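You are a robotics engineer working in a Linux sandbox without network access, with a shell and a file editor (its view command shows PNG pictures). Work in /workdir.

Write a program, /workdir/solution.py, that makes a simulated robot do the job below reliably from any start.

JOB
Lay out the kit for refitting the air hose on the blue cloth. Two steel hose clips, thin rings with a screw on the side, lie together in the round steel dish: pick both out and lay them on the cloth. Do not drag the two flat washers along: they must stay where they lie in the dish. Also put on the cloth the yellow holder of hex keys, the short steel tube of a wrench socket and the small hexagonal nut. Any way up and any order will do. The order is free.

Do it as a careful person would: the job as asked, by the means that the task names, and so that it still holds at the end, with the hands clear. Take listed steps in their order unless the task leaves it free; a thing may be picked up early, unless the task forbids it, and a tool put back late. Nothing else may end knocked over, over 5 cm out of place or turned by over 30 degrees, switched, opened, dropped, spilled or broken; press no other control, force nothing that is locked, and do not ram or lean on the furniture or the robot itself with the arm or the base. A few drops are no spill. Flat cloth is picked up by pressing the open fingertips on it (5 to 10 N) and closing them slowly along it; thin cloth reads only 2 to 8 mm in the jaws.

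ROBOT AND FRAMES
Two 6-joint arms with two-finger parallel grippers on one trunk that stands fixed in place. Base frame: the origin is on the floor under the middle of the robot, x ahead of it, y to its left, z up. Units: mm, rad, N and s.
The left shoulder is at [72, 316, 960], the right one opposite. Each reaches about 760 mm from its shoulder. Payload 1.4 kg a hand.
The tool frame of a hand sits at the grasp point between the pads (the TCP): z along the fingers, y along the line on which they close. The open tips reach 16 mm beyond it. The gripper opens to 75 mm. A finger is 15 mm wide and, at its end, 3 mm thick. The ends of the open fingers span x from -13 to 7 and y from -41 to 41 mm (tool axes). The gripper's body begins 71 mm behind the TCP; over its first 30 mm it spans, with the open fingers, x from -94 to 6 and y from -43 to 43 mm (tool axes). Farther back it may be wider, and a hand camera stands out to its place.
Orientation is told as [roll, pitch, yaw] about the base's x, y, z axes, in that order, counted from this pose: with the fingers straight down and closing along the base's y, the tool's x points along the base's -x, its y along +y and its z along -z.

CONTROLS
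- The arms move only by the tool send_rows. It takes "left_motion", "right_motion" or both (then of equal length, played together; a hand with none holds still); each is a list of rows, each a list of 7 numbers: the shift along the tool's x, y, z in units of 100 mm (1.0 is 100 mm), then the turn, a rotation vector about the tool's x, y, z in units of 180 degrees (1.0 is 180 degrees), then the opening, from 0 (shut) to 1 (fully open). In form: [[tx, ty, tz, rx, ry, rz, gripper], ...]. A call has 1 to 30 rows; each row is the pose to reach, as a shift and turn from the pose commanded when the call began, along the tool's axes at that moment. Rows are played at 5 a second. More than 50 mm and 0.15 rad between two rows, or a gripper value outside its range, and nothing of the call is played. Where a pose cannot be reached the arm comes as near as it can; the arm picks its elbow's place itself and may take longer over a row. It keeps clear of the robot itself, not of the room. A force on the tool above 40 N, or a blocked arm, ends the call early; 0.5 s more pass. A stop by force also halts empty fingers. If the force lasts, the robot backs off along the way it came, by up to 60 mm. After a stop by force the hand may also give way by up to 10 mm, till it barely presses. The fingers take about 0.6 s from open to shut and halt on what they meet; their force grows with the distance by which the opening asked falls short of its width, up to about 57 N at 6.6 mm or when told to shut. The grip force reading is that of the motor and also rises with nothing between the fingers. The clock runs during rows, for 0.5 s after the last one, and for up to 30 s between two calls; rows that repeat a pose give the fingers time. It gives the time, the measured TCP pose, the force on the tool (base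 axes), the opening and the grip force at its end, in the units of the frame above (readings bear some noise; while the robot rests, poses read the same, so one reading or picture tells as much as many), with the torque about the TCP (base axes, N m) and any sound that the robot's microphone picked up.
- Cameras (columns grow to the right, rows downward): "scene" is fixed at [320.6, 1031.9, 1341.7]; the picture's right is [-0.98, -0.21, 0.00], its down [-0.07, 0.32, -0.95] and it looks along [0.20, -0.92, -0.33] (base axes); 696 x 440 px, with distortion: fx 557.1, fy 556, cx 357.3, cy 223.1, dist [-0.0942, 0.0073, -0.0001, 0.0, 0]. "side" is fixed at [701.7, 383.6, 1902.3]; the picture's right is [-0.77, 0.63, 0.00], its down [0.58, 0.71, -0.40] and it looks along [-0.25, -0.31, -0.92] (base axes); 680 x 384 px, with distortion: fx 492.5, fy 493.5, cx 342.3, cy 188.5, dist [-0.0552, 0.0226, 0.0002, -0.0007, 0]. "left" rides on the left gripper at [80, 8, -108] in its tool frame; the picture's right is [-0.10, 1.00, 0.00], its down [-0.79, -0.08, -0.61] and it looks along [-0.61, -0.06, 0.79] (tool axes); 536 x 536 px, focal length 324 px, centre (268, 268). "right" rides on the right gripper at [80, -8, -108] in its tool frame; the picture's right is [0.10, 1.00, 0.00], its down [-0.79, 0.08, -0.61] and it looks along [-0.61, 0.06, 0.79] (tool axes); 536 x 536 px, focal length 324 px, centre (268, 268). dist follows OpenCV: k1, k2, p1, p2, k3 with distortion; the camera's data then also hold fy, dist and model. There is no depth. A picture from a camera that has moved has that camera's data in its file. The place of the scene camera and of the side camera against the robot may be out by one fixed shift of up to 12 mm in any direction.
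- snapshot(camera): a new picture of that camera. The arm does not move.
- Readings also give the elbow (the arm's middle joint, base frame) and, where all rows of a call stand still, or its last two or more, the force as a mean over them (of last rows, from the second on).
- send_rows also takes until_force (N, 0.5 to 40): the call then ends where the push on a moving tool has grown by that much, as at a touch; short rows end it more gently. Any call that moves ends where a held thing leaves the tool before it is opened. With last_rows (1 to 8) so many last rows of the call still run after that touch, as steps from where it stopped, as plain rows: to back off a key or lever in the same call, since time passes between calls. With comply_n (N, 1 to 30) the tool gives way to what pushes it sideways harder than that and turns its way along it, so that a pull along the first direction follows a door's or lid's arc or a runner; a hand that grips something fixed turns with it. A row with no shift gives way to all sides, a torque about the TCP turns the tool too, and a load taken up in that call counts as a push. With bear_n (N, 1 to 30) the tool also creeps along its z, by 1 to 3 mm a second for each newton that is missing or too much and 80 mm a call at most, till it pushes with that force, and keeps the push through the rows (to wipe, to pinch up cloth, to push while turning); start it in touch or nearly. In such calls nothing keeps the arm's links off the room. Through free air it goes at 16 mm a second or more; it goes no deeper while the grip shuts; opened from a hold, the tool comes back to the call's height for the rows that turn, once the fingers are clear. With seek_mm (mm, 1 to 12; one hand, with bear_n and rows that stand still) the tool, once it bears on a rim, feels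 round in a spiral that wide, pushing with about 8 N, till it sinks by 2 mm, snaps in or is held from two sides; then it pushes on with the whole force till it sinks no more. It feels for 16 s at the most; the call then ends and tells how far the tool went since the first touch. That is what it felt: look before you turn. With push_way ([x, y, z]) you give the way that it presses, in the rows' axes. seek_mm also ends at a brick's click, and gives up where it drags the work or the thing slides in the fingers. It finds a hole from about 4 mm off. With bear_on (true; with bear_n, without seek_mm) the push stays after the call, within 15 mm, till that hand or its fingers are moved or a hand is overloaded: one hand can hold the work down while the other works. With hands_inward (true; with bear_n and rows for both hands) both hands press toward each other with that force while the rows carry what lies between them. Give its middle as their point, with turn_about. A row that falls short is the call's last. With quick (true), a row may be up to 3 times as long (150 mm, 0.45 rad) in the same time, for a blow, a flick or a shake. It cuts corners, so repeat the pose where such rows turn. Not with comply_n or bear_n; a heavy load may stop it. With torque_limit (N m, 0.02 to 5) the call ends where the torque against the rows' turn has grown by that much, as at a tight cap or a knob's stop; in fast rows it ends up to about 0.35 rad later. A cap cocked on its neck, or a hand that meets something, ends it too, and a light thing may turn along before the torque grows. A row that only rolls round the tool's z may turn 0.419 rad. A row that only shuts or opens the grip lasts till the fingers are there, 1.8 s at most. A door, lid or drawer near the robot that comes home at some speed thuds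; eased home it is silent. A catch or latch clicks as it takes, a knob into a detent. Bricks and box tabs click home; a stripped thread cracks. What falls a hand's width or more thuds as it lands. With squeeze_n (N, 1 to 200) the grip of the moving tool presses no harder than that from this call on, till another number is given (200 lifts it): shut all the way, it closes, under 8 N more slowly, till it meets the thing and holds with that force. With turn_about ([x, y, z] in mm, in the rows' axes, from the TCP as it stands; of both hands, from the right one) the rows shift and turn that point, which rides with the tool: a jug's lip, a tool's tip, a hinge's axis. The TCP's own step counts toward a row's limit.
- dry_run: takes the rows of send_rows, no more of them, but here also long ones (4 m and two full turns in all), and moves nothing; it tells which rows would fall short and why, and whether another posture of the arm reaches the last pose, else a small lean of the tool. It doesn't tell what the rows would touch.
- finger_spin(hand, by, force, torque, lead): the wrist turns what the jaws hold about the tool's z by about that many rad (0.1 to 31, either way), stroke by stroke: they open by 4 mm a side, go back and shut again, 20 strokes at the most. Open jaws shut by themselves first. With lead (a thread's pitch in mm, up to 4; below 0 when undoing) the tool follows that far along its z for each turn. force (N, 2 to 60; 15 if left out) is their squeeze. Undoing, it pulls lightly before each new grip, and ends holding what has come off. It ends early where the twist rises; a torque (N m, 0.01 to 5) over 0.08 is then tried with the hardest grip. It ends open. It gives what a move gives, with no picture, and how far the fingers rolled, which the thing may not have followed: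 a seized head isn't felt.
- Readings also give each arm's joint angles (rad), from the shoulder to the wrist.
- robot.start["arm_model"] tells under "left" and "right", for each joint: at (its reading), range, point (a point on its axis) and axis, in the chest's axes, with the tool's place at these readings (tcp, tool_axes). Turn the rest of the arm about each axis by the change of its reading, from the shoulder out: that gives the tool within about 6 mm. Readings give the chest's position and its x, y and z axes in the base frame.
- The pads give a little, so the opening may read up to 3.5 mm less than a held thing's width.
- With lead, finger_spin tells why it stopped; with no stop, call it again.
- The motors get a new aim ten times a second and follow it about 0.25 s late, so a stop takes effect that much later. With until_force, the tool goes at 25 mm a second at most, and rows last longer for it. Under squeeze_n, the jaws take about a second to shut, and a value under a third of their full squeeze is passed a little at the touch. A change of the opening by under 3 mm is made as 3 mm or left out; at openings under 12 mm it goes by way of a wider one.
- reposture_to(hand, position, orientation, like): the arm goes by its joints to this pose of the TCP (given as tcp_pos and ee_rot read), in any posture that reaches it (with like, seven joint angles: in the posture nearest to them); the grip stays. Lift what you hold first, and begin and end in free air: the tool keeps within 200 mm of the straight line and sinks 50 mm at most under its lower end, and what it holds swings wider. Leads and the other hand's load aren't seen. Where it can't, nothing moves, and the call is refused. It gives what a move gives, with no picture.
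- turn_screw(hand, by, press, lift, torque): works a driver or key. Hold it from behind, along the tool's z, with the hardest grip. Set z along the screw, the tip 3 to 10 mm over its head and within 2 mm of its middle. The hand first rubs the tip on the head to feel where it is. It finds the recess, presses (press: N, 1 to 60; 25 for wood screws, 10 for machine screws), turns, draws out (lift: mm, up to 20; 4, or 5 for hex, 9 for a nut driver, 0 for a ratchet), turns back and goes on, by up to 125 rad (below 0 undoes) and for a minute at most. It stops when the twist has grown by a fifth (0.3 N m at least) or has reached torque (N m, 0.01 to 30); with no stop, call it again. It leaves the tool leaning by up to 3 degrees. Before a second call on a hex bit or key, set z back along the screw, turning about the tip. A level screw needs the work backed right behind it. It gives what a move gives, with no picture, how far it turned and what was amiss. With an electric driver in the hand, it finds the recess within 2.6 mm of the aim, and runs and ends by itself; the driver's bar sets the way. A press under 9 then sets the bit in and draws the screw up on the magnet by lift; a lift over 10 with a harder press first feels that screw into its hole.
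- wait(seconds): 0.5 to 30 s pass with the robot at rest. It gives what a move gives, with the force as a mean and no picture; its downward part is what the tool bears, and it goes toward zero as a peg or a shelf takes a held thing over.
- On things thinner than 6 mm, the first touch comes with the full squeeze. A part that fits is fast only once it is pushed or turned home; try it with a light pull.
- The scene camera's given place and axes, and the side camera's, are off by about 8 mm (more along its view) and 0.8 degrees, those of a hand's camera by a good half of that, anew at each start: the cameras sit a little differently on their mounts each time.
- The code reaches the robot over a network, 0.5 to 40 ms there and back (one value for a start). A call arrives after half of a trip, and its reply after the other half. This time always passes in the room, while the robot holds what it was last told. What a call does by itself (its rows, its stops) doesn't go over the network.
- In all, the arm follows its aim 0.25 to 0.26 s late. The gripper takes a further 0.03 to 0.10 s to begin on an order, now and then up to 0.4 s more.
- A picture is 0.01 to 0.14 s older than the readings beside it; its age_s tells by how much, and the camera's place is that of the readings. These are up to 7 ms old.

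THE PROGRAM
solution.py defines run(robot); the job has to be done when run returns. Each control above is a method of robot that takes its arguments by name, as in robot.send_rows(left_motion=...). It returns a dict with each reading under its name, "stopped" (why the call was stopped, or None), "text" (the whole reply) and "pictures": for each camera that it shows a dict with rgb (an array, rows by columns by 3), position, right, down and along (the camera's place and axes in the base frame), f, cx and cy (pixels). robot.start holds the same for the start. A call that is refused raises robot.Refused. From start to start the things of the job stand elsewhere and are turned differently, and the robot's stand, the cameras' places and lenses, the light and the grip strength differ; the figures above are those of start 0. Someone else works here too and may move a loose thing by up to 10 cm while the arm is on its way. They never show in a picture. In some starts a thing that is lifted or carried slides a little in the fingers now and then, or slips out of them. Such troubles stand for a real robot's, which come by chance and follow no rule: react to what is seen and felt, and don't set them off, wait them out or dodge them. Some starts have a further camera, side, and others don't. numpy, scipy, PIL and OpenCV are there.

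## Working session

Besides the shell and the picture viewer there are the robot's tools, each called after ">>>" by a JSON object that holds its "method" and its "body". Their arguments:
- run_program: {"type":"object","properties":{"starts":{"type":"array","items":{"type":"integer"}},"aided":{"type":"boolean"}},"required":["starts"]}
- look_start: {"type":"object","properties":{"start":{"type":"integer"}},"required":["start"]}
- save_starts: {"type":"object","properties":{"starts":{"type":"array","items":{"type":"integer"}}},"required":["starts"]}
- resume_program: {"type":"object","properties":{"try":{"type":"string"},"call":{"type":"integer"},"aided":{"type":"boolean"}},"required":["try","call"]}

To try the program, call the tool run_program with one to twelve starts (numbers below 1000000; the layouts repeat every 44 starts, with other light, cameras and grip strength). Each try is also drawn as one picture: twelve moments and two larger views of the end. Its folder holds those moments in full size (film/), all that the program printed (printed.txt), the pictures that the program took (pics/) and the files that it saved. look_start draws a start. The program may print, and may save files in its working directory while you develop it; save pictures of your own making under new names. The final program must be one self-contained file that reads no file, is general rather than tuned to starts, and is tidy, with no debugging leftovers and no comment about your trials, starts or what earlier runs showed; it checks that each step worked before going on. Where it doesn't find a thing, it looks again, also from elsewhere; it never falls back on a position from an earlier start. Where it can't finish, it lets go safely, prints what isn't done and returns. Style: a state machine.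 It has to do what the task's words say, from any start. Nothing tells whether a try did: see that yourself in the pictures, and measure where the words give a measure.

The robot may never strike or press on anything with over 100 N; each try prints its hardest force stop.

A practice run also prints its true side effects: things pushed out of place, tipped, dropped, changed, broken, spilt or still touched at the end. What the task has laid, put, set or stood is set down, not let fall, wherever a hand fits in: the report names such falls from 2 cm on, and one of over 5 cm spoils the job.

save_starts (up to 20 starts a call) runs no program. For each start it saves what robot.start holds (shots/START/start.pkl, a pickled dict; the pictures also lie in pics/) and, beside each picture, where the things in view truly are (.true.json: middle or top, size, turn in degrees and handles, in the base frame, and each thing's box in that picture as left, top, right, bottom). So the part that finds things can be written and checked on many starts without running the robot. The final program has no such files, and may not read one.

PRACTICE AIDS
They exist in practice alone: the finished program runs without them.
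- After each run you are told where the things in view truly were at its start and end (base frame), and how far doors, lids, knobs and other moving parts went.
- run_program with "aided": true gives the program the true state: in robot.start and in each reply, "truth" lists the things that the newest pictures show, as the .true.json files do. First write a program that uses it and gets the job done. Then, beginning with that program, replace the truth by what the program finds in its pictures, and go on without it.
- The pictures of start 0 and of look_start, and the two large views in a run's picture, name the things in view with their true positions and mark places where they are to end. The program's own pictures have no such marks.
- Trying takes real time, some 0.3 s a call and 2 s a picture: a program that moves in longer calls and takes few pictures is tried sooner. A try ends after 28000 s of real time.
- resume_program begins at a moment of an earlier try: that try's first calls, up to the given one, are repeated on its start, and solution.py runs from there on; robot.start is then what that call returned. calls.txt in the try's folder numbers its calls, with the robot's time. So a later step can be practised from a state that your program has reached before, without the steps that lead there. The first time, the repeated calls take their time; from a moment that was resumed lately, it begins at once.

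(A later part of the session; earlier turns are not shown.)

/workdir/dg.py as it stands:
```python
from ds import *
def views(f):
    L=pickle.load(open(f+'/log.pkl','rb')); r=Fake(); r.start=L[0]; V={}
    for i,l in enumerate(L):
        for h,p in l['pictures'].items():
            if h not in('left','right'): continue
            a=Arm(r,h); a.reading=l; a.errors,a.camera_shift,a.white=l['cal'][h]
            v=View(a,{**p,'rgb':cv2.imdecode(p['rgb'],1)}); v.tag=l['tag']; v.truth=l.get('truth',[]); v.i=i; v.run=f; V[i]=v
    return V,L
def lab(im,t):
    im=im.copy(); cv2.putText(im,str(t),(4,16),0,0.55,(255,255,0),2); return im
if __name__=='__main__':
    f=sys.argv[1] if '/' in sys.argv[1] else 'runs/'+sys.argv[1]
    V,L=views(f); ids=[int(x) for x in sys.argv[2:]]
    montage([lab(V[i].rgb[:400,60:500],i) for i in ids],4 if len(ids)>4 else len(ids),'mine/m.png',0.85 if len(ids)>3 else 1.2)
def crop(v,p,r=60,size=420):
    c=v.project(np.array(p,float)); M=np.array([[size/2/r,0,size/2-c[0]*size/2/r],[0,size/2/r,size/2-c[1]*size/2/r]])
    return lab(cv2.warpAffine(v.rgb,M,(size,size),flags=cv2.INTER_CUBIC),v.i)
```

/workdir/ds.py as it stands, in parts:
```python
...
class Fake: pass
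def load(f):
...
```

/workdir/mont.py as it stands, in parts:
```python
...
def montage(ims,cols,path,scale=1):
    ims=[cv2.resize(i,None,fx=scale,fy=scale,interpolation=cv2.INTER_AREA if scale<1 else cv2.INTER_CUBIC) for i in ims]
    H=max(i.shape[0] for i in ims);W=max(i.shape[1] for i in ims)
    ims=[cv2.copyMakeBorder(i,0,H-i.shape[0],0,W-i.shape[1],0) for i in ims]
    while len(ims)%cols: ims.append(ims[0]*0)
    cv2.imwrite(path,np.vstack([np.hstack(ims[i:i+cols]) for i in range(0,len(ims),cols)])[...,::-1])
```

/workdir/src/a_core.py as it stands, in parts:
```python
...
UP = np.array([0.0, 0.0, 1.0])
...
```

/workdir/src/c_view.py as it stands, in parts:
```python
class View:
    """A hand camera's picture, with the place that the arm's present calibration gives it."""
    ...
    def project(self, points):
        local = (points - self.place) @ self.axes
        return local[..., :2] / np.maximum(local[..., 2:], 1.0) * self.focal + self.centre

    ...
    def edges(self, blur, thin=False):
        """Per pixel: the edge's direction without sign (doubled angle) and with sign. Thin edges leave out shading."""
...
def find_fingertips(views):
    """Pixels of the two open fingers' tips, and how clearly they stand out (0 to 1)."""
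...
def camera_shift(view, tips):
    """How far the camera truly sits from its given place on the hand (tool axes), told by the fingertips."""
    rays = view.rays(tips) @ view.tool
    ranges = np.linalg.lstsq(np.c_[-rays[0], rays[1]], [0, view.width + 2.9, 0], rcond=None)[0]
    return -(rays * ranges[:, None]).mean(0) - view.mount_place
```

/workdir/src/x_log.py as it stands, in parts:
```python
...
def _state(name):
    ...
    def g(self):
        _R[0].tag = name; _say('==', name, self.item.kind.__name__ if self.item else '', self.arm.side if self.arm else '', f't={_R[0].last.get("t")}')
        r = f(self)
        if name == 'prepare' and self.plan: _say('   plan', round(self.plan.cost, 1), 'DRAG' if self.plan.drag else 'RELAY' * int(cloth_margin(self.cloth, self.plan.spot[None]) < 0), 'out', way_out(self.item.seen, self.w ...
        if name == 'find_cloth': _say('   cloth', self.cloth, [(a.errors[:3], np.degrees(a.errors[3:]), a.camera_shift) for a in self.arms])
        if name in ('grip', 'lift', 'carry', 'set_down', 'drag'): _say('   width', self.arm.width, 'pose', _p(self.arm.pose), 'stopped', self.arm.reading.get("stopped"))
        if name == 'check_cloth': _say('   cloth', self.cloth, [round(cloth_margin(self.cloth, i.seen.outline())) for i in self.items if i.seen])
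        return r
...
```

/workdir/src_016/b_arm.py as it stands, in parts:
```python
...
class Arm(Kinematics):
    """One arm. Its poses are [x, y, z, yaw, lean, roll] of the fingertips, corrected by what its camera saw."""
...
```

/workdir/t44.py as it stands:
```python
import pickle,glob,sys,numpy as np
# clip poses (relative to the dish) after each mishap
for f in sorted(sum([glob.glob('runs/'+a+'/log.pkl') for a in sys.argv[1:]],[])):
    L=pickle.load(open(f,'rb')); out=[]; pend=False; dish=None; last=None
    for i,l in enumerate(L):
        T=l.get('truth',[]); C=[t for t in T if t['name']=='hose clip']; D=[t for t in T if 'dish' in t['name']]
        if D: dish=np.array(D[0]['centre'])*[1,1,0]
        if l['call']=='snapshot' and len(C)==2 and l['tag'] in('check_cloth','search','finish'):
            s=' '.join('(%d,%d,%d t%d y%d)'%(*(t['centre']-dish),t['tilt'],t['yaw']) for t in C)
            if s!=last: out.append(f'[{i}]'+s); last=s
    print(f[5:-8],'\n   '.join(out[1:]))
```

```bash
cd /workdir; sed -i "s/if name == 'prepare' and self.plan:/if name == 'prepare' and r.__name__ == 'approach':/" src/x_log.py; python3 tr.py '017_*' | sed 's/PUT_BACK\[[0-9]*\] //g; s/c([-0-9,]*) //g' | grep -v '^ *fin' | cut -c1-230 | sed 's/!.*//'; python3 t44.py '017_*' | cut -c1-100
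```

```text
017_start34 FIND_CLOTH[4] FIND_DISH[38] 
  Clip/l[44] p4.1 d f-0 w3.1 DROP LEAN.71t0[83] LEAN.65t0[83] 
  Clip/l[83] p6.3 d f-0 w2.8 DROP LEAN.61t31[119] LEAN.49t0[119] 
  Clip/l[119] LEAN.50t33[125] LEAN.46t0[125] p9.5 d fFAIL-1 w0.0 LEAN.64t24[150] LEAN.66t0[150] 
  Clip/l[150] LEAN.59t24[156] LEAN.56t0[156] p10.6 d fFAIL-1 w3.1 DROP rec-Cl.20[183] LEAN.55t18[189] LEAN.55t0[189] 
  Clip/l[189] LEAN.50t0[195] LEAN.54t23[195] p10.7 d fFAIL-2 w2.1 DROP rec-Cl.02[224] LEAN.43t0[230] LEAN.41t34[230] 
  Clip/l[230] LEAN.74t18[236] LEAN.70t0[236] p7.4 d f1 w4.4 f3 
  Clip/l[269] p4.5 d f-1 w2.8 f1 
017_start35 FIND_CLOTH[4] FIND_DISH[38] 
  Clip/r[45] p8.6 d f-6 d f1 w3.4 DROP rec-Cl.02[95] LEAN.28t40[101] LEAN.51t0[109] LEAN.33t65[109] 
  Clip/r[109] LEAN.52t0[115] LEAN.33t67[115] p7.9 d fFAIL-1 w0.0 LEAN.51t0[141] LEAN.32t66[141] 
  Clip/r[141] LEAN.54t0[147] LEAN.32t0[147] p9.8 d f1 w0.0 LEAN.57t0[176] LEAN.32t0[176] 
  Clip/r[180] p0.6 d f-10 d f-7 d f0 w3.2 f-11 
  Clip/r[275] p4.6 d f2 w0.0 LEAN.48t0[306] 
  Clip/r[306] p6.0 d f3 d f-0 w0.0 LEAN.47t0[355] 
  Clip/r[355] p7.5 d f4 d f-1 w0.0 LEAN.50t0[402] 
  Clip/r[402] p8.4 d f5 d f-1 w0.0 LEAN.49t0[449] 
  Clip/r[449] p9.3 d f4 d f-0 w0.0 LEAN.50t0[496] 
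  Clip/r[496] rec-Cl.21[498] Traceback (most recent call last): 
017_start36 FIND_CLOTH[4] FIND_DISH[38] 
  Clip/r[45] p8.7 d f4 d f-3 d f1 w0.8 DROP rec-Cl.01[107] LEAN.28t77[113] LEAN.59t0[121] LEAN.30t38[121] 
  Clip/r[123] p0.6 d f-7 d f-0 w3.4 f-1 
  Clip/r[191] p5.6 d f-1 w0.8 DROP rec-Cl.01[223] LEAN.26t35[229] 
  Clip/r[233] p1.8 RETREAT[247] 
  Clip/r[251] p1.7 RETREAT[265] 
  Clip/r[269] p1.7 RETREAT[283] 
  Clip/r[287] p1.8 RETREAT[301] 
  Clip/r[305] p1.8 RETREAT[319] 
  Clip/r[323] p1.7 RETREAT[337] 
  Clip/r[341] p1.8 RETREAT[355] 
017_start38 FIND_CLOTH[4] FIND_DISH[38] 
  Clip/r[45] p5.3 d f-1 w2.9 DROP rec-Cl.16[79] LEAN.48t0[85] 
  Clip/r[85] p6.6 d f1 w0.8 f1 
  Clip/r[126] p4.5 d f-0 w3.4 DROP LEAN.47t0[164] 
  Clip/r[164] p3.2 d f-1 w2.4 DROP rec-Cl.06[196] LEAN.51t0[204] 
  Clip/r[204] p2.5 d f-1 w3.4 f-1 
  Clip/r[250] p1.0 RETREAT[264] 
  Clip/r[268] p1.0 RETREAT[282] 
  Clip/r[286] p1.0 RETREAT[300] 
  Clip/r[304] p1.0 RETREAT[318] 
  Clip/r[322] p1.0 RETREAT[336] 
017_start40 FIND_CLOTH[4] FIND_DISH[33] 
  Clip/r[39] p4.6 d f-1 w2.8 DROP LEAN.63t0[77] LEAN.55t0[77] 
  Clip/r[77] p4.7 d f-1 w3.1 DROP LEAN.62t0[115] LEAN.44t0[115] 
  Clip/r[115] rec-Cl.48[117] Traceback (most recent call last): 
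017_start41 FIND_CLOTH[4] FIND_DISH[38] 
  Clip/r[45] p9.8 d f-1 w0.6 DROP rec-Cl.01[80] LEAN.27t60[86] LEAN.53t0[98] LEAN.43t89[98] 
  Clip/r[98] LEAN.53t0[104] LEAN.36t89[104] p12.2 d fFAIL-2 w8.1 DROP rec-Cl.02[131] LEAN.37t71[137] LEAN.34t12[137] 
  Clip/r[137] LEAN.53t0[143] LEAN.47t90[143] p13.6 d fFAIL-3 w3.4 DROP rec-Cl.04[172] LEAN.30t44[178] LEAN.65t18[186] LEAN.38t0[186] 
  Clip/r[186] LEAN.61t19[192] LEAN.38t0[192] p9.7 RETREAT[204] LEAN.65t17[212] LEAN.45t0[212] 
  Clip/r[212] LEAN.67t16[218] LEAN.49t0[218] p10.5 d f10 RETREAT[232] LEAN.70t15[240] LEAN.42t0[240] 
  Clip/r[240] LEAN.70t17[246] LEAN.46t0[246] p9.3 d f-2 w4.0 DROP rec-Cl.05[278] LEAN.47t0[284] LEAN.31t51[284] LEAN.51t0[296] LEAN.49t0[296] 
  Clip/r[296] rec-Cl.48[298] Traceback (most recent call last): 
017_start34 [77](-1,-30,900 t0 y-93) (0,22,900 t0 y-90)
   [113](-1,-29,900 t0 y-94) (-4,-45,908 t29 y-74)
   [144](-1,-24,900 t0 y-107) (-7,-43,906 t23 y-93)
   [181](-1,-21,900 t0 y-113) (-8,-44,905 t20 y-89)
   [222](-1,-22,900 t0 y-113) (-26,-20,905 t164 y156)
   [267](2,-21,900 t0 y-111) (6,-157,885 t175 y103)
   [308](13,-225,887 t0 y-114) (7,-158,885 t175 y104)
017_start35 [93](0,-27,900 t0 y-101) (-61,-115,885 t173 y-118)
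   [170](-5,-33,900 t0 y-111) (-61,-115,885 t173 y-118)
   [273](-5,-33,900 t0 y-111) (-7,-173,885 t175 y-143)
   [300](1,-35,900 t0 y-111) (-7,-173,885 t175 y-143)
   [349](10,-36,900 t0 y-112) (-7,-173,885 t175 y-143)
   [396](13,-32,900 t0 y-112) (-7,-173,885 t175 y-143)
   [443](17,-30,900 t0 y-110) (-7,-173,885 t175 y-143)
   [490](25,-28,900 t0 y-105) (-7,-173,885 t175 y-143)
017_start36 [105](0,-20,900 t0 y-90) (-76,-126,887 t2 y142)
   [189](0,-20,900 t0 y-90) (1,-153,887 t0 y126)
   [221](-45,-88,886 t0 y65) (1,-153,887 t0 y126)
017_start38 [77](34,-99,885 t173 y148) (0,22,900 t0 y-90)
   [124](49,-160,885 t175 y116) (0,22,900 t0 y-90)
   [158](49,-160,885 t175 y116) (-3,-30,900 t0 y-81)
   [196](49,-160,885 t175 y116) (-6,-41,900 t0 y-79)
   [248](49,-160,885 t175 y116) (-42,-171,887 t1 y-78)
017_start40 [71](5,-38,900 t0 y-83) (0,22,900 t0 y-90)
   [109](4,-37,900 t0 y-79) (6,-41,911 t5 y-68)
017_start41 [78](0,-20,900 t0 y-90) (1,-51,913 t91 y-179)
   [129](0,-20,900 t0 y-90) (-16,-50,913 t91 y157)
   [170](3,-14,900 t0 y-82) (-16,-17,905 t164 y171)
   [236](5,-14,900 t0 y-83) (-17,-17,905 t165 y171)
   [276](19,-1,900 t0 y-95) (-8,-34,899 t175 y167)
```

```bash
cd /workdir; show(){ awk -v a=$2 -v b=$3 -F'[][]' '$2>=a && $2<=b' runs/$1/trace.txt | grep -v -E 'sightings|dish True|== (choose|search|hover|descend|approach)' | cut -c1-150; }; show 017_start38 248 264; echo; show 017_start35 306 349; echo; show 017_start35 180 267 | grep -v track
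```

```text
[248]    recognise True Clip s0.64 [ 596.1 -215.   882. ] y200
[248]    cloth [ 594.5 -256.3    0.1] [38]
[250]    recognise True Clip s0.60 [ 506.5 -223.5  882. ] y190
[250] == prepare Clip right t=287.4
[252]    recognise True Clip s0.59 [ 506.4 -223.1  882. ] y190
[252]    plan 1.0  out [-2.5 -0.4  0. ] grip [12.2 11.8  0. ] [310.  20.   0.] spot [ 544.7 -260.8  882.     4.6   20.     0. ]
[254]    track True Clip s0.75 [ 506.8 -224.   879.2] y0 miss [  19.3    4.5 -119.1]
[256]    track True Clip s0.69 [ 507.1 -223.9  884.3] y0 miss [  4.8   8.9 -52.9]
[258]    track True Clip s0.72 [ 508.5 -226.6  880.2] y0 miss [  7.6   8.3 -60.9]
[260]    track True Clip s0.71 [ 508.1 -226.2  881.3] y0 miss [  3.5   8.5 -58.1]
[262]    track True Clip s0.74 [ 508.6 -226.6  880.2] y0 miss [  4.4   8.6 -59.1]
[264]    track True Clip s0.73 [ 507.5 -224.9  883.3] y0 miss [  2.    8.8 -55.9]
[264] == retreat Clip right t=297.8

[306]    leaning s0.48 [549.6 -51.2 900.9] tilt 0 y 0
[306] == prepare Clip right t=366.4
[308]    recognise True Clip s0.41 [547.6 -53.  898. ] y170
[308]    plan 6.0  out [0.9 2.3 0. ] grip [ 0.9 21.4  0. ] [ 0. 35.  0.] spot [ 600.7 -142.9  882.    16.2   35.     0. ]
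[310]    track True Clip s0.41 [543.4 -41.  895.8] y0 miss [ 28.6  13.  -94.2]
[312]    track True Clip s0.38 [544.4 -45.6 895.4] y0 miss [  5.1  -3.1 -48.8]
[324]    feel True at [2.4 1.1 3.4]
[325]    after touch miss [ -7.9  -1.4 -37. ]
[327]    track True Clip s0.33 [542.6 -43.2 898.7] y0 miss [  2.4   3.2 -43. ]
[342]    feel True at [ 3.6  1.4 -0.5]
[342]    after touch miss [-2.9 -1.4  0. ]
[342] == grip Clip right t=398.2
[344]    width 0.0 pose [545.4 -20.5 901.   -0.2  36.3   0.5] stopped None
[344] == let_go Clip right t=401.9
[347] == check_cloth Clip right t=406.9
[349]    recognise True Clip s0.61 [ 534.6 -182.2  882. ] y280
[349]    cloth [ 595.9 -213.3    0.1] [20]

[180]    recognise True Clip s0.39 [ 481.4 -125.5  880. ] y330
[180] == prepare Clip right t=250.5
[182]    recognise True Clip s0.35 [ 481.1 -125.   880. ] y320
[182]    plan 0.6  out [-1.3 -2.2  0. ] grip [-7.8 15.8  0. ] [20. 20.  0.] spot [ 530.6 -158.4  882.    16.7   20.     0. ]
[206]    feel True at [  2.1   0.8 -10.4]
[207]    after touch miss [  9.4  -0.5 -19.9]
[227]    feel True at [ 1.3  0.2 -7.1]
[228]    after touch miss [  6.7   0.3 -19.6]
[244]    feel True at [-0.2  0.1  0. ]
[244]    after touch miss [ 0.2 -0.2  0. ]
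[244] == grip Clip right t=300.4
[246]    width 3.2 pose [ 471.2 -108.4  872.5   20.1   20.9    0.3] stopped None
[246] == lift Clip right t=304.1
[247]    width 3.2 pose [ 466.6 -111.3  891.5   20.    19.9    0.2] stopped None
[247] == carry Clip right t=305.8
[248]    width 3.2 pose [ 530.6 -157.6  923.9   16.7   20.4   -0.1] stopped None
[248] == set_down Clip right t=310.1
[264]    feel True at [  2.5   0.6 -10.9]
```

```bash
cd /workdir; cat >> dg.py <<'E'
def over(V,L,i,r=70,size=400):
    """snapshot with the target as estimated afterwards"""
    v=V[i]; k,foot,yaw,dish=L[i+1]['target']; im=crop(v,foot,r,size); c=v.project(foot); K=globals()[k]
    for KK,p,col in((K,foot+UP*K.rests[0].middle,(255,0,0)),(Dish,dish+UP*21,(0,255,0))):
        if hasattr(KK,'edges'):
            for q in (v.project(KK.edges(v.place-p)[:,:3]+p)-c)*size/2/r+size/2: cv2.circle(im,tuple(int(x) for x in q),1,col,-1)
    return im
E
python3 - <<'E'
import sys; sys.path.insert(0,'/workdir')
from dg import *
V,L=views('runs/017_start35')
montage([over(V,L,i,r) for i,r in((308,70),(310,80),(312,100),(327,100))],4,'mine/m.png',1.0)
E
grep -E '^\[(38|308)\]' runs/017_start35/trace.txt | cut -c1-330 | grep -E 'cloth|dish T'
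```

```text
[38]    cloth [ 599.  -213.2    0.1] [(array([-10.1,   3.9,  -0.8]), array([-1.2,  0. , -0.3, -4.9,  0.6,  2.2]), array([-3.4, -4.7,  2.4])), (array([4.4, 2.4, 2.9]), array([-0.7, -0.4,  3.6, -2.6,  1. , -0.2]), array([0., 0., 0.]))]
[308]    dish True Dish s0.46 [545.5 -14.5 884. ] y0
```

View /workdir/mine/m.png

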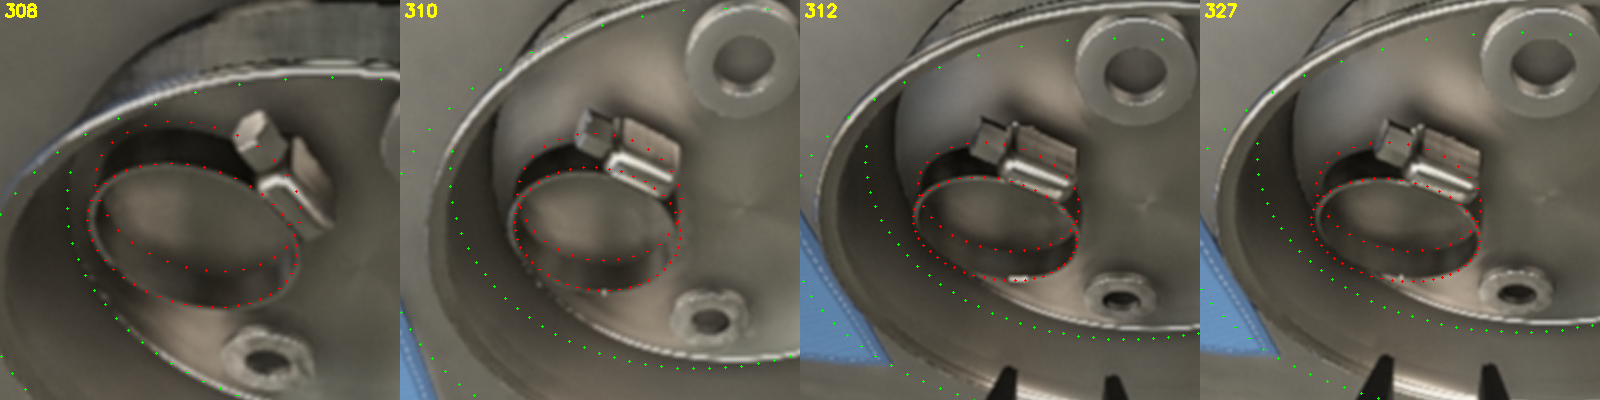

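```bash
cd /workdir; cat > t49.py <<'E'
from dg import *
out=[]; ims=[]
for f in sorted(sum([glob.glob('runs/'+a+'/log.pkl') for a in sys.argv[1:]],[])):
    L=pickle.load(open(f,'rb'))[:39]; r=Fake(); r.start=L[0]; o=[]
    for h in('left','right'):
        a=Arm(r,h); vs=[]
        for l in L:
            if h in l['pictures'] and l['tag']=='find_cloth': a.reading=l; vs.append(View(a,{**l['pictures'][h],'rgb':cv2.imdecode(l['pictures'][h]['rgb'],1)}))
        vs=vs[:6]; t,s=find_fingertips(vs); o.append(f'{s:.2f}')
        if s<0.42:
            g=np.percentile([v.rgb for v in vs],70,axis=0).astype(np.uint8)
            for q in t: cv2.circle(g,tuple(int(x) for x in q),6,(255,0,0),1)
            ims.append(lab(g[240:400,120:420],f[5:-8]+h+str(camera_shift(vs[0],t))))
    out.append(f[14:-8]+':'+'/'.join(o))
print(' '.join(out)); montage(ims,4,'mine/m.png',1.2)
E
python3 t49.py '01[2-7]_*'
```

```text
0:0.68/0.60 11:0.60/0.60 2:0.65/0.66 24:0.59/0.74 25:0.74/0.77 4:0.66/0.63 11:0.61/0.61 12:0.69/0.61 17:0.68/0.76 24:0.58/0.74 25:0.74/0.77 26:0.65/0.71 39:0.77/0.70 7:0.71/0.72 11:0.61/0.61 13:0.63/0.54 14:0.58/0.69 16:0.69/0.64 19:0.62/0.63 21:0.60/0.73 30:0.61/0.72 37:0.60/0.56 15:0.58/0.75 16:0.68/0.62 29:0.49/0.68 32:0.61/0.69 6:0.71/0.66 9:0.69/0.77 18:0.66/0.71 20:0.59/0.79 23:0.65/0.78 27:0.59/0.80 28:0.55/0.67 31:0.64/0.76 34:0.71/0.75 35:0.63/0.28 36:0.61/0.71 38:0.64/0.74 40:0.63/0.73 41:0.59/0.76
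```

View /workdir/mine/m.png

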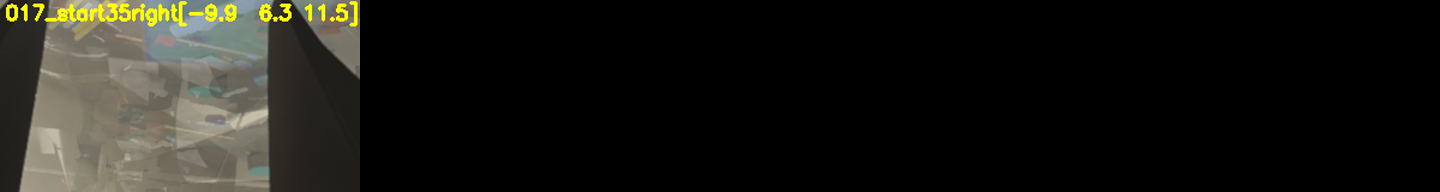

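```bash
cd /workdir && ls && wc -l src/*.py && cat src/a_core.py src/b_arm.py
```

```text
ana1.py
ana2.py
ana3.py
ana4.py
build.py
dg.py
ds.py
dz.py
ed.py
exp1.py
exp2.py
exp3.py
exp4.py
exp5.py
exp6.py
exp_base.py
kin.py
lay.py
mine
mont.py
pics
runs
shots
solution.py
src
src_012
src_014
src_016
src_old
start0
t1.py
t10.py
t11.py
t12.py
t13.py
t14.py
t15.py
t16.py
t17.py
t18.py
t19.py
t2.py
t20.py
t21.py
t22.py
t23.py
t24.py
t25.py
t26.py
t27.py
t28.py
t29.py
t3.py
t30.py
t31.py
t32.py
t33.py
t34.py
t35.py
t36.py
t37.py
t38.py
t39.py
t4.py
t40.py
t41.py
t42.py
t43.py
t44.py
t45.py
t46.py
t47.py
t48.py
t49.py
t5.py
t6.py
t7.py
t8.py
t9.py
t_kin.py
tools_list.py
tools_list2.py
tr.py
  102 src/a_core.py
  145 src/b_arm.py
  142 src/c_view.py
   87 src/d_cloth.py
   91 src/e_shapes.py
  271 src/f_things.py
  157 src/g_plan.py
  434 src/h_job.py
   17 src/x_drop.py
   71 src/x_log.py
 1517 total
from collections import namedtuple
from copy import copy
from functools import cached_property, lru_cache
from itertools import product

import cv2
import numpy as np
from scipy.optimize import least_squares
from scipy.spatial.transform import Rotation

BENCH_Z = 880.0
FULL_OPENING = 75.0
GENTLE_SQUEEZE, FULL_SQUEEZE = 4.0, 200.0
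TIP = np.array([6.0, 0.0, 16.0])
CAMERA, CAMERA_TILT = np.array([80.0, 0.0, -108.0]) - TIP, 0.657
FINGERS_DOWN = np.diag([-1.0, 1.0, -1.0])
FINGER = np.array([[[x, y, z] for x in (0, -depth) for y in (0, thick)]
                   for z, depth, thick in ((0, 13, 3), (-22, 26, 7), (-55, 50, 22), (-72, 60, 26))], float)
UP = np.array([0.0, 0.0, 1.0])
rad = np.radians


def turn(rotation_vector):
    return Rotation.from_rotvec(rotation_vector).as_matrix()


def turn_between(a, b):
    """The rotation vector, in a's own axes, that takes the axes a to b."""
    return Rotation.from_matrix(a.T @ b).as_rotvec()


def hand_axes(yaw, lean, roll=0.0):
    """Tool axes of a hand that faces yaw, leans forward by lean and is rolled about its heading."""
    angles = np.stack(np.broadcast_arrays(yaw, roll, -np.asarray(lean)), -1)
    return Rotation.from_euler("ZXY", angles).as_matrix() @ FINGERS_DOWN


def heading(angle):
    angle = np.asarray(angle, float)
    return np.stack([np.cos(angle), np.sin(angle), np.zeros_like(angle)], -1)


def dot(a, b):
    return np.sum(a * b, axis=-1)


def norm(a):
    return np.linalg.norm(a, axis=-1)


class Kinematics:
    """Closed-form joint angles of one arm; a pose is a fingertip place and the tool's axes."""

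    def __init__(self, start, side):
        model = start["arm_model"][side]
        real = [i for i, axis in enumerate(model["axis"]) if any(axis)]
        chest = np.array(start["chest axes"]).T
        points = np.array(model["point"])[real] @ chest.T + start["chest position"]
        axes = np.array(model["axis"])[real] @ chest.T
        tool = Rotation.from_matrix(chest @ np.array(model["tool_axes"]).T).as_matrix()
        tip = chest @ model["tcp"] + start["chest position"] + tool @ TIP
        wrist = points[5] + axes[5] * dot(points[4] - points[5], axes[5])
        self.base = np.array([points[0][0], points[0][1], points[1][2]])
        self.wrist_in_tool = tool.T @ (wrist - tip)
        self.shoulder_out = norm(points[1] - self.base)
        self.links = norm(np.diff([points[1], points[2], points[3], wrist], axis=0))
        angles, own_axes, _ = self.solve(tip, tool)
        ends = np.array(model["range"])[real] - np.array(model["at"])[real, None]
        self.limits = np.sort(angles[:, None] + ends * np.sign(dot(own_axes, axes))[:, None], axis=1)
        self.limits[2, 0] = 0.0

    def solve(self, tip, tool):
        """Joint angles (the elbow's is 0 when stretched), joint axes and points on those axes."""
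        upper, fore, last = self.links
        wrist = tip + tool @ self.wrist_in_tool
        away = wrist - self.base
        swing = np.arctan2(away[..., 1], away[..., 0])
        out, across = heading(swing), heading(swing + np.pi / 2)
        x, y, z = np.moveaxis(tool, -1, 0)
        pitch = np.arctan2(dot(z, out), z[..., 2]) % (2 * np.pi)
        link = out * np.sin(pitch)[..., None] + UP * np.cos(pitch)[..., None]
        shoulder = self.base + out * self.shoulder_out
        span = wrist - last * link - shoulder
        bend = np.arccos(np.clip((dot(span, span) - upper**2 - fore**2) / (2 * upper * fore), -1, 1))
        rise = np.arctan2(dot(span, out), span[..., 2]) - np.arctan2(fore * np.sin(bend), upper + fore * np.cos(bend))
        elbow = shoulder + upper * (out * np.sin(rise)[..., None] + UP * np.cos(rise)[..., None])
        fifth = np.cross(across, link)
        angles = [swing, rise, bend, pitch - rise - bend, -np.arcsin(np.clip(dot(z, across), -1, 1)),
                  np.arctan2(-dot(fifth, y), dot(fifth, x))]
        axes = np.broadcast_arrays(UP, across, across, across, fifth, z)
        points = np.broadcast_arrays(self.base, shoulder, elbow, shoulder + span, wrist, wrist)
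        return np.stack(angles, -1), np.stack(axes, -2), np.stack(points, -2)

    def jacobian(self, tip, tool):
        """Shift (rows 0-2) and turn (rows 3-5) of the fingertips for each error: three shifts, six joint angles."""
        _, axes, points = self.solve(tip, tool)
        joints = np.swapaxes(np.concatenate([np.cross(axes, tip[..., None, :] - points), axes], -1), -1, -2)
        return np.concatenate([np.broadcast_to(np.eye(6, 3), (*joints.shape[:-1], 3)), joints], -1)

    def bearing(self, place):
        away = np.asarray(place) - self.base
        return np.arctan2(away[..., 1], away[..., 0])


def angles_of(tool, near_yaw):
    """Yaw (the one nearest to near_yaw), lean and roll of the tool's axes."""
    yaw, roll, back = Rotation.from_matrix(tool @ FINGERS_DOWN).as_euler("ZXY")
    return np.array([near_yaw + (yaw - near_yaw + np.pi) % (2 * np.pi) - np.pi, -back, roll])


class Arm(Kinematics):
    """One arm. Its poses are [x, y, z, yaw, lean, roll] of the fingertips, corrected by what its camera saw."""

    def __init__(self, robot, side):
        super().__init__(robot.start, side)
        self.robot, self.side = robot, side
        self.reading = robot.start
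        self.errors = np.zeros(9)
        self.opening = FULL_OPENING
        self.command = self.read_pose()
        self.camera_shift = np.zeros(3)
        self.white = np.ones(3)
        self.outward = 1 if side == "left" else -1

    def read_pose(self):
        tool = Rotation.from_euler("xyz", self.reading[self.side + "_ee_rot"]).as_matrix() @ FINGERS_DOWN
        return self.reading[self.side + "_tcp_pos"] + tool @ TIP, tool

    def as_read(self, pose):
        """The fingertip place and tool axes that the readings show when the hand truly has that pose."""
        tip, tool = guess = pose[..., :3], hand_axes(*pose[..., 3:].T)
        for _ in range(2):
            error = self.jacobian(*guess) @ self.errors
            guess = tip - error[..., :3], turn(-error[..., 3:]) @ tool
        return guess

    def as_pose(self, tip, tool):
        error = self.jacobian(tip, tool) @ self.errors
        return np.r_[tip + error[:3], angles_of(turn(error[3:]) @ tool, self.bearing(tip))]

    def bend_at(self, pose):
        """How far the elbow is bent in a pose; 0 if the pose is out of reach."""
        angles = self.solve(*self.as_read(pose))[0]
        return angles[..., 2] * ((angles > self.limits[:, 0] + 0.08) & (angles < self.limits[:, 1] - 0.08)).all(-1)

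    @property
    def pose(self):
        return self.as_pose(*self.read_pose())

    @property
    def aim(self):
        return self.as_pose(*self.command)

    @property
    def width(self):
        return self.reading[self.side + "_grip_width"]

    def play(self, poses, **options):
        """Sends poses (as read) as rows; False if the call was stopped or refused."""
        for first in range(0, len(poses), 30):
            tip0, tool0 = self.command
            rows = [[*(tool0.T @ (tip - tool @ TIP - tip0) + TIP) / 100, *turn_between(tool0, tool) / np.pi,
                     self.opening / FULL_OPENING] for tip, tool in poses[first:first + 30]]
            try:
                self.reading = self.robot.send_rows(**{self.side + "_motion": np.array(rows).tolist()}, **options)
            except self.robot.Refused:
                return False
            self.command = poses[first:first + 30][-1]
            if self.reading["stopped"] or norm(self.read_pose()[0] - self.command[0]) > 40:
                self.command = self.read_pose()
            if self.reading["stopped"]:
                return False
        return True

    def move(self, *waypoints, step=30.0, rest=1):
        """Goes through the waypoints in straight lines, by at most step mm a row, and rests for some rows."""
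        poses, here = [], self.aim
        for there in waypoints:
            there = np.array(there, float)
            rows = max(1, np.ceil(norm(there[:3] - here[:3]) / step), np.ceil(np.abs(there[3:] - here[3:]).sum() / 0.13))
            poses += [self.as_read(here + (there - here) * k / rows) for k in range(1, int(rows) + 1)]
            here = there
        return self.play(poses + poses[-1:] * rest)

    def shift(self, by, **options):
        return self.move(self.aim + np.r_[by, 0, 0, 0], **options)

    def feel_down(self, place, patience, deepest=20.0):
        """Sinks over a place in short steps until the fingertips stop following; False if they meet nothing.

        Near the place's height, falling behind by patience mm counts as a touch; higher up it takes more.
        """
        behind, following = 0.0, False
        while self.pose[2] > place[2] - deepest:
            before = self.pose[:3]
            height = before[2] - place[2]
            step = np.r_[np.clip(0.6 * (place - before)[:2], -2, 2) * (behind < 3), -np.clip(height / 3, 2.5, 6)]
            if not self.shift(step, rest=0):
                return False
            short = self.pose[:3] - before - step
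            behind = behind + norm(short) if short[2] > -0.6 * step[2] else 0.0
            following |= behind == 0
            if behind > (20 if not following else patience if height < 6 else 9):
                return self.shift(UP * min(behind, 8) * 0.8, rest=0)
        return False

    def relaxed(self):
        """The aim at which the arm strains in no direction; rising from it, the fingertips do not slide back."""
        return np.r_[self.pose[:2], max(self.pose[2], self.aim[2]), self.pose[3:]]

    def ease_off(self):
        """Lifts until the fingertips are just free, so that they do not drag the cloth as they open."""
        touching = self.pose[2]
        self.move(self.relaxed(), rest=0)
        for _ in range(12):
            if self.pose[2] > touching + 1.0 or not self.shift(UP * 2.0, rest=0):
                break

    def rise(self, height, aside=np.zeros(3)):
        start = self.relaxed()
        return self.move(start, *(start + np.r_[aside + UP * z, 0, 0, 0] for z in (norm(aside), height)), step=8)

    def shut(self):
        """Closes the fingers slowly, so that nothing is flicked away, and then takes a firm hold."""
        self.opening = 0.0
        for squeeze in (GENTLE_SQUEEZE, FULL_SQUEEZE):
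            self.play([self.command] * 5, squeeze_n=squeeze)

    def set_opening(self, opening):
        self.opening = float(np.clip(opening, 0, FULL_OPENING))
        return self.play([self.command] * 4)

    def park(self):
        yaw = self.outward * rad(40)
        self.opening = FULL_OPENING
        return self.move(np.r_[self.base + heading(yaw) * 270 + UP * 80, yaw, rad(15), 0])

    def view_pose(self, target, distance, lean, swing):
        """A pose from which the camera sees the target, clear of the fingers, from about that distance."""
        yaw = self.bearing(target) + swing
        for extra in np.arange(0, 400, 20):
            for lean_now in np.arange(lean, rad(45), rad(2)):
                tool = hand_axes(yaw, lean_now)
                tip = target - heading(yaw) * extra - tool @ (CAMERA + distance * np.array([-0.28, 0, 0.96]))
                if self.bend_at(pose := np.r_[tip, yaw, lean_now, 0]) > rad(38):
                    return pose
        return self.aim
```

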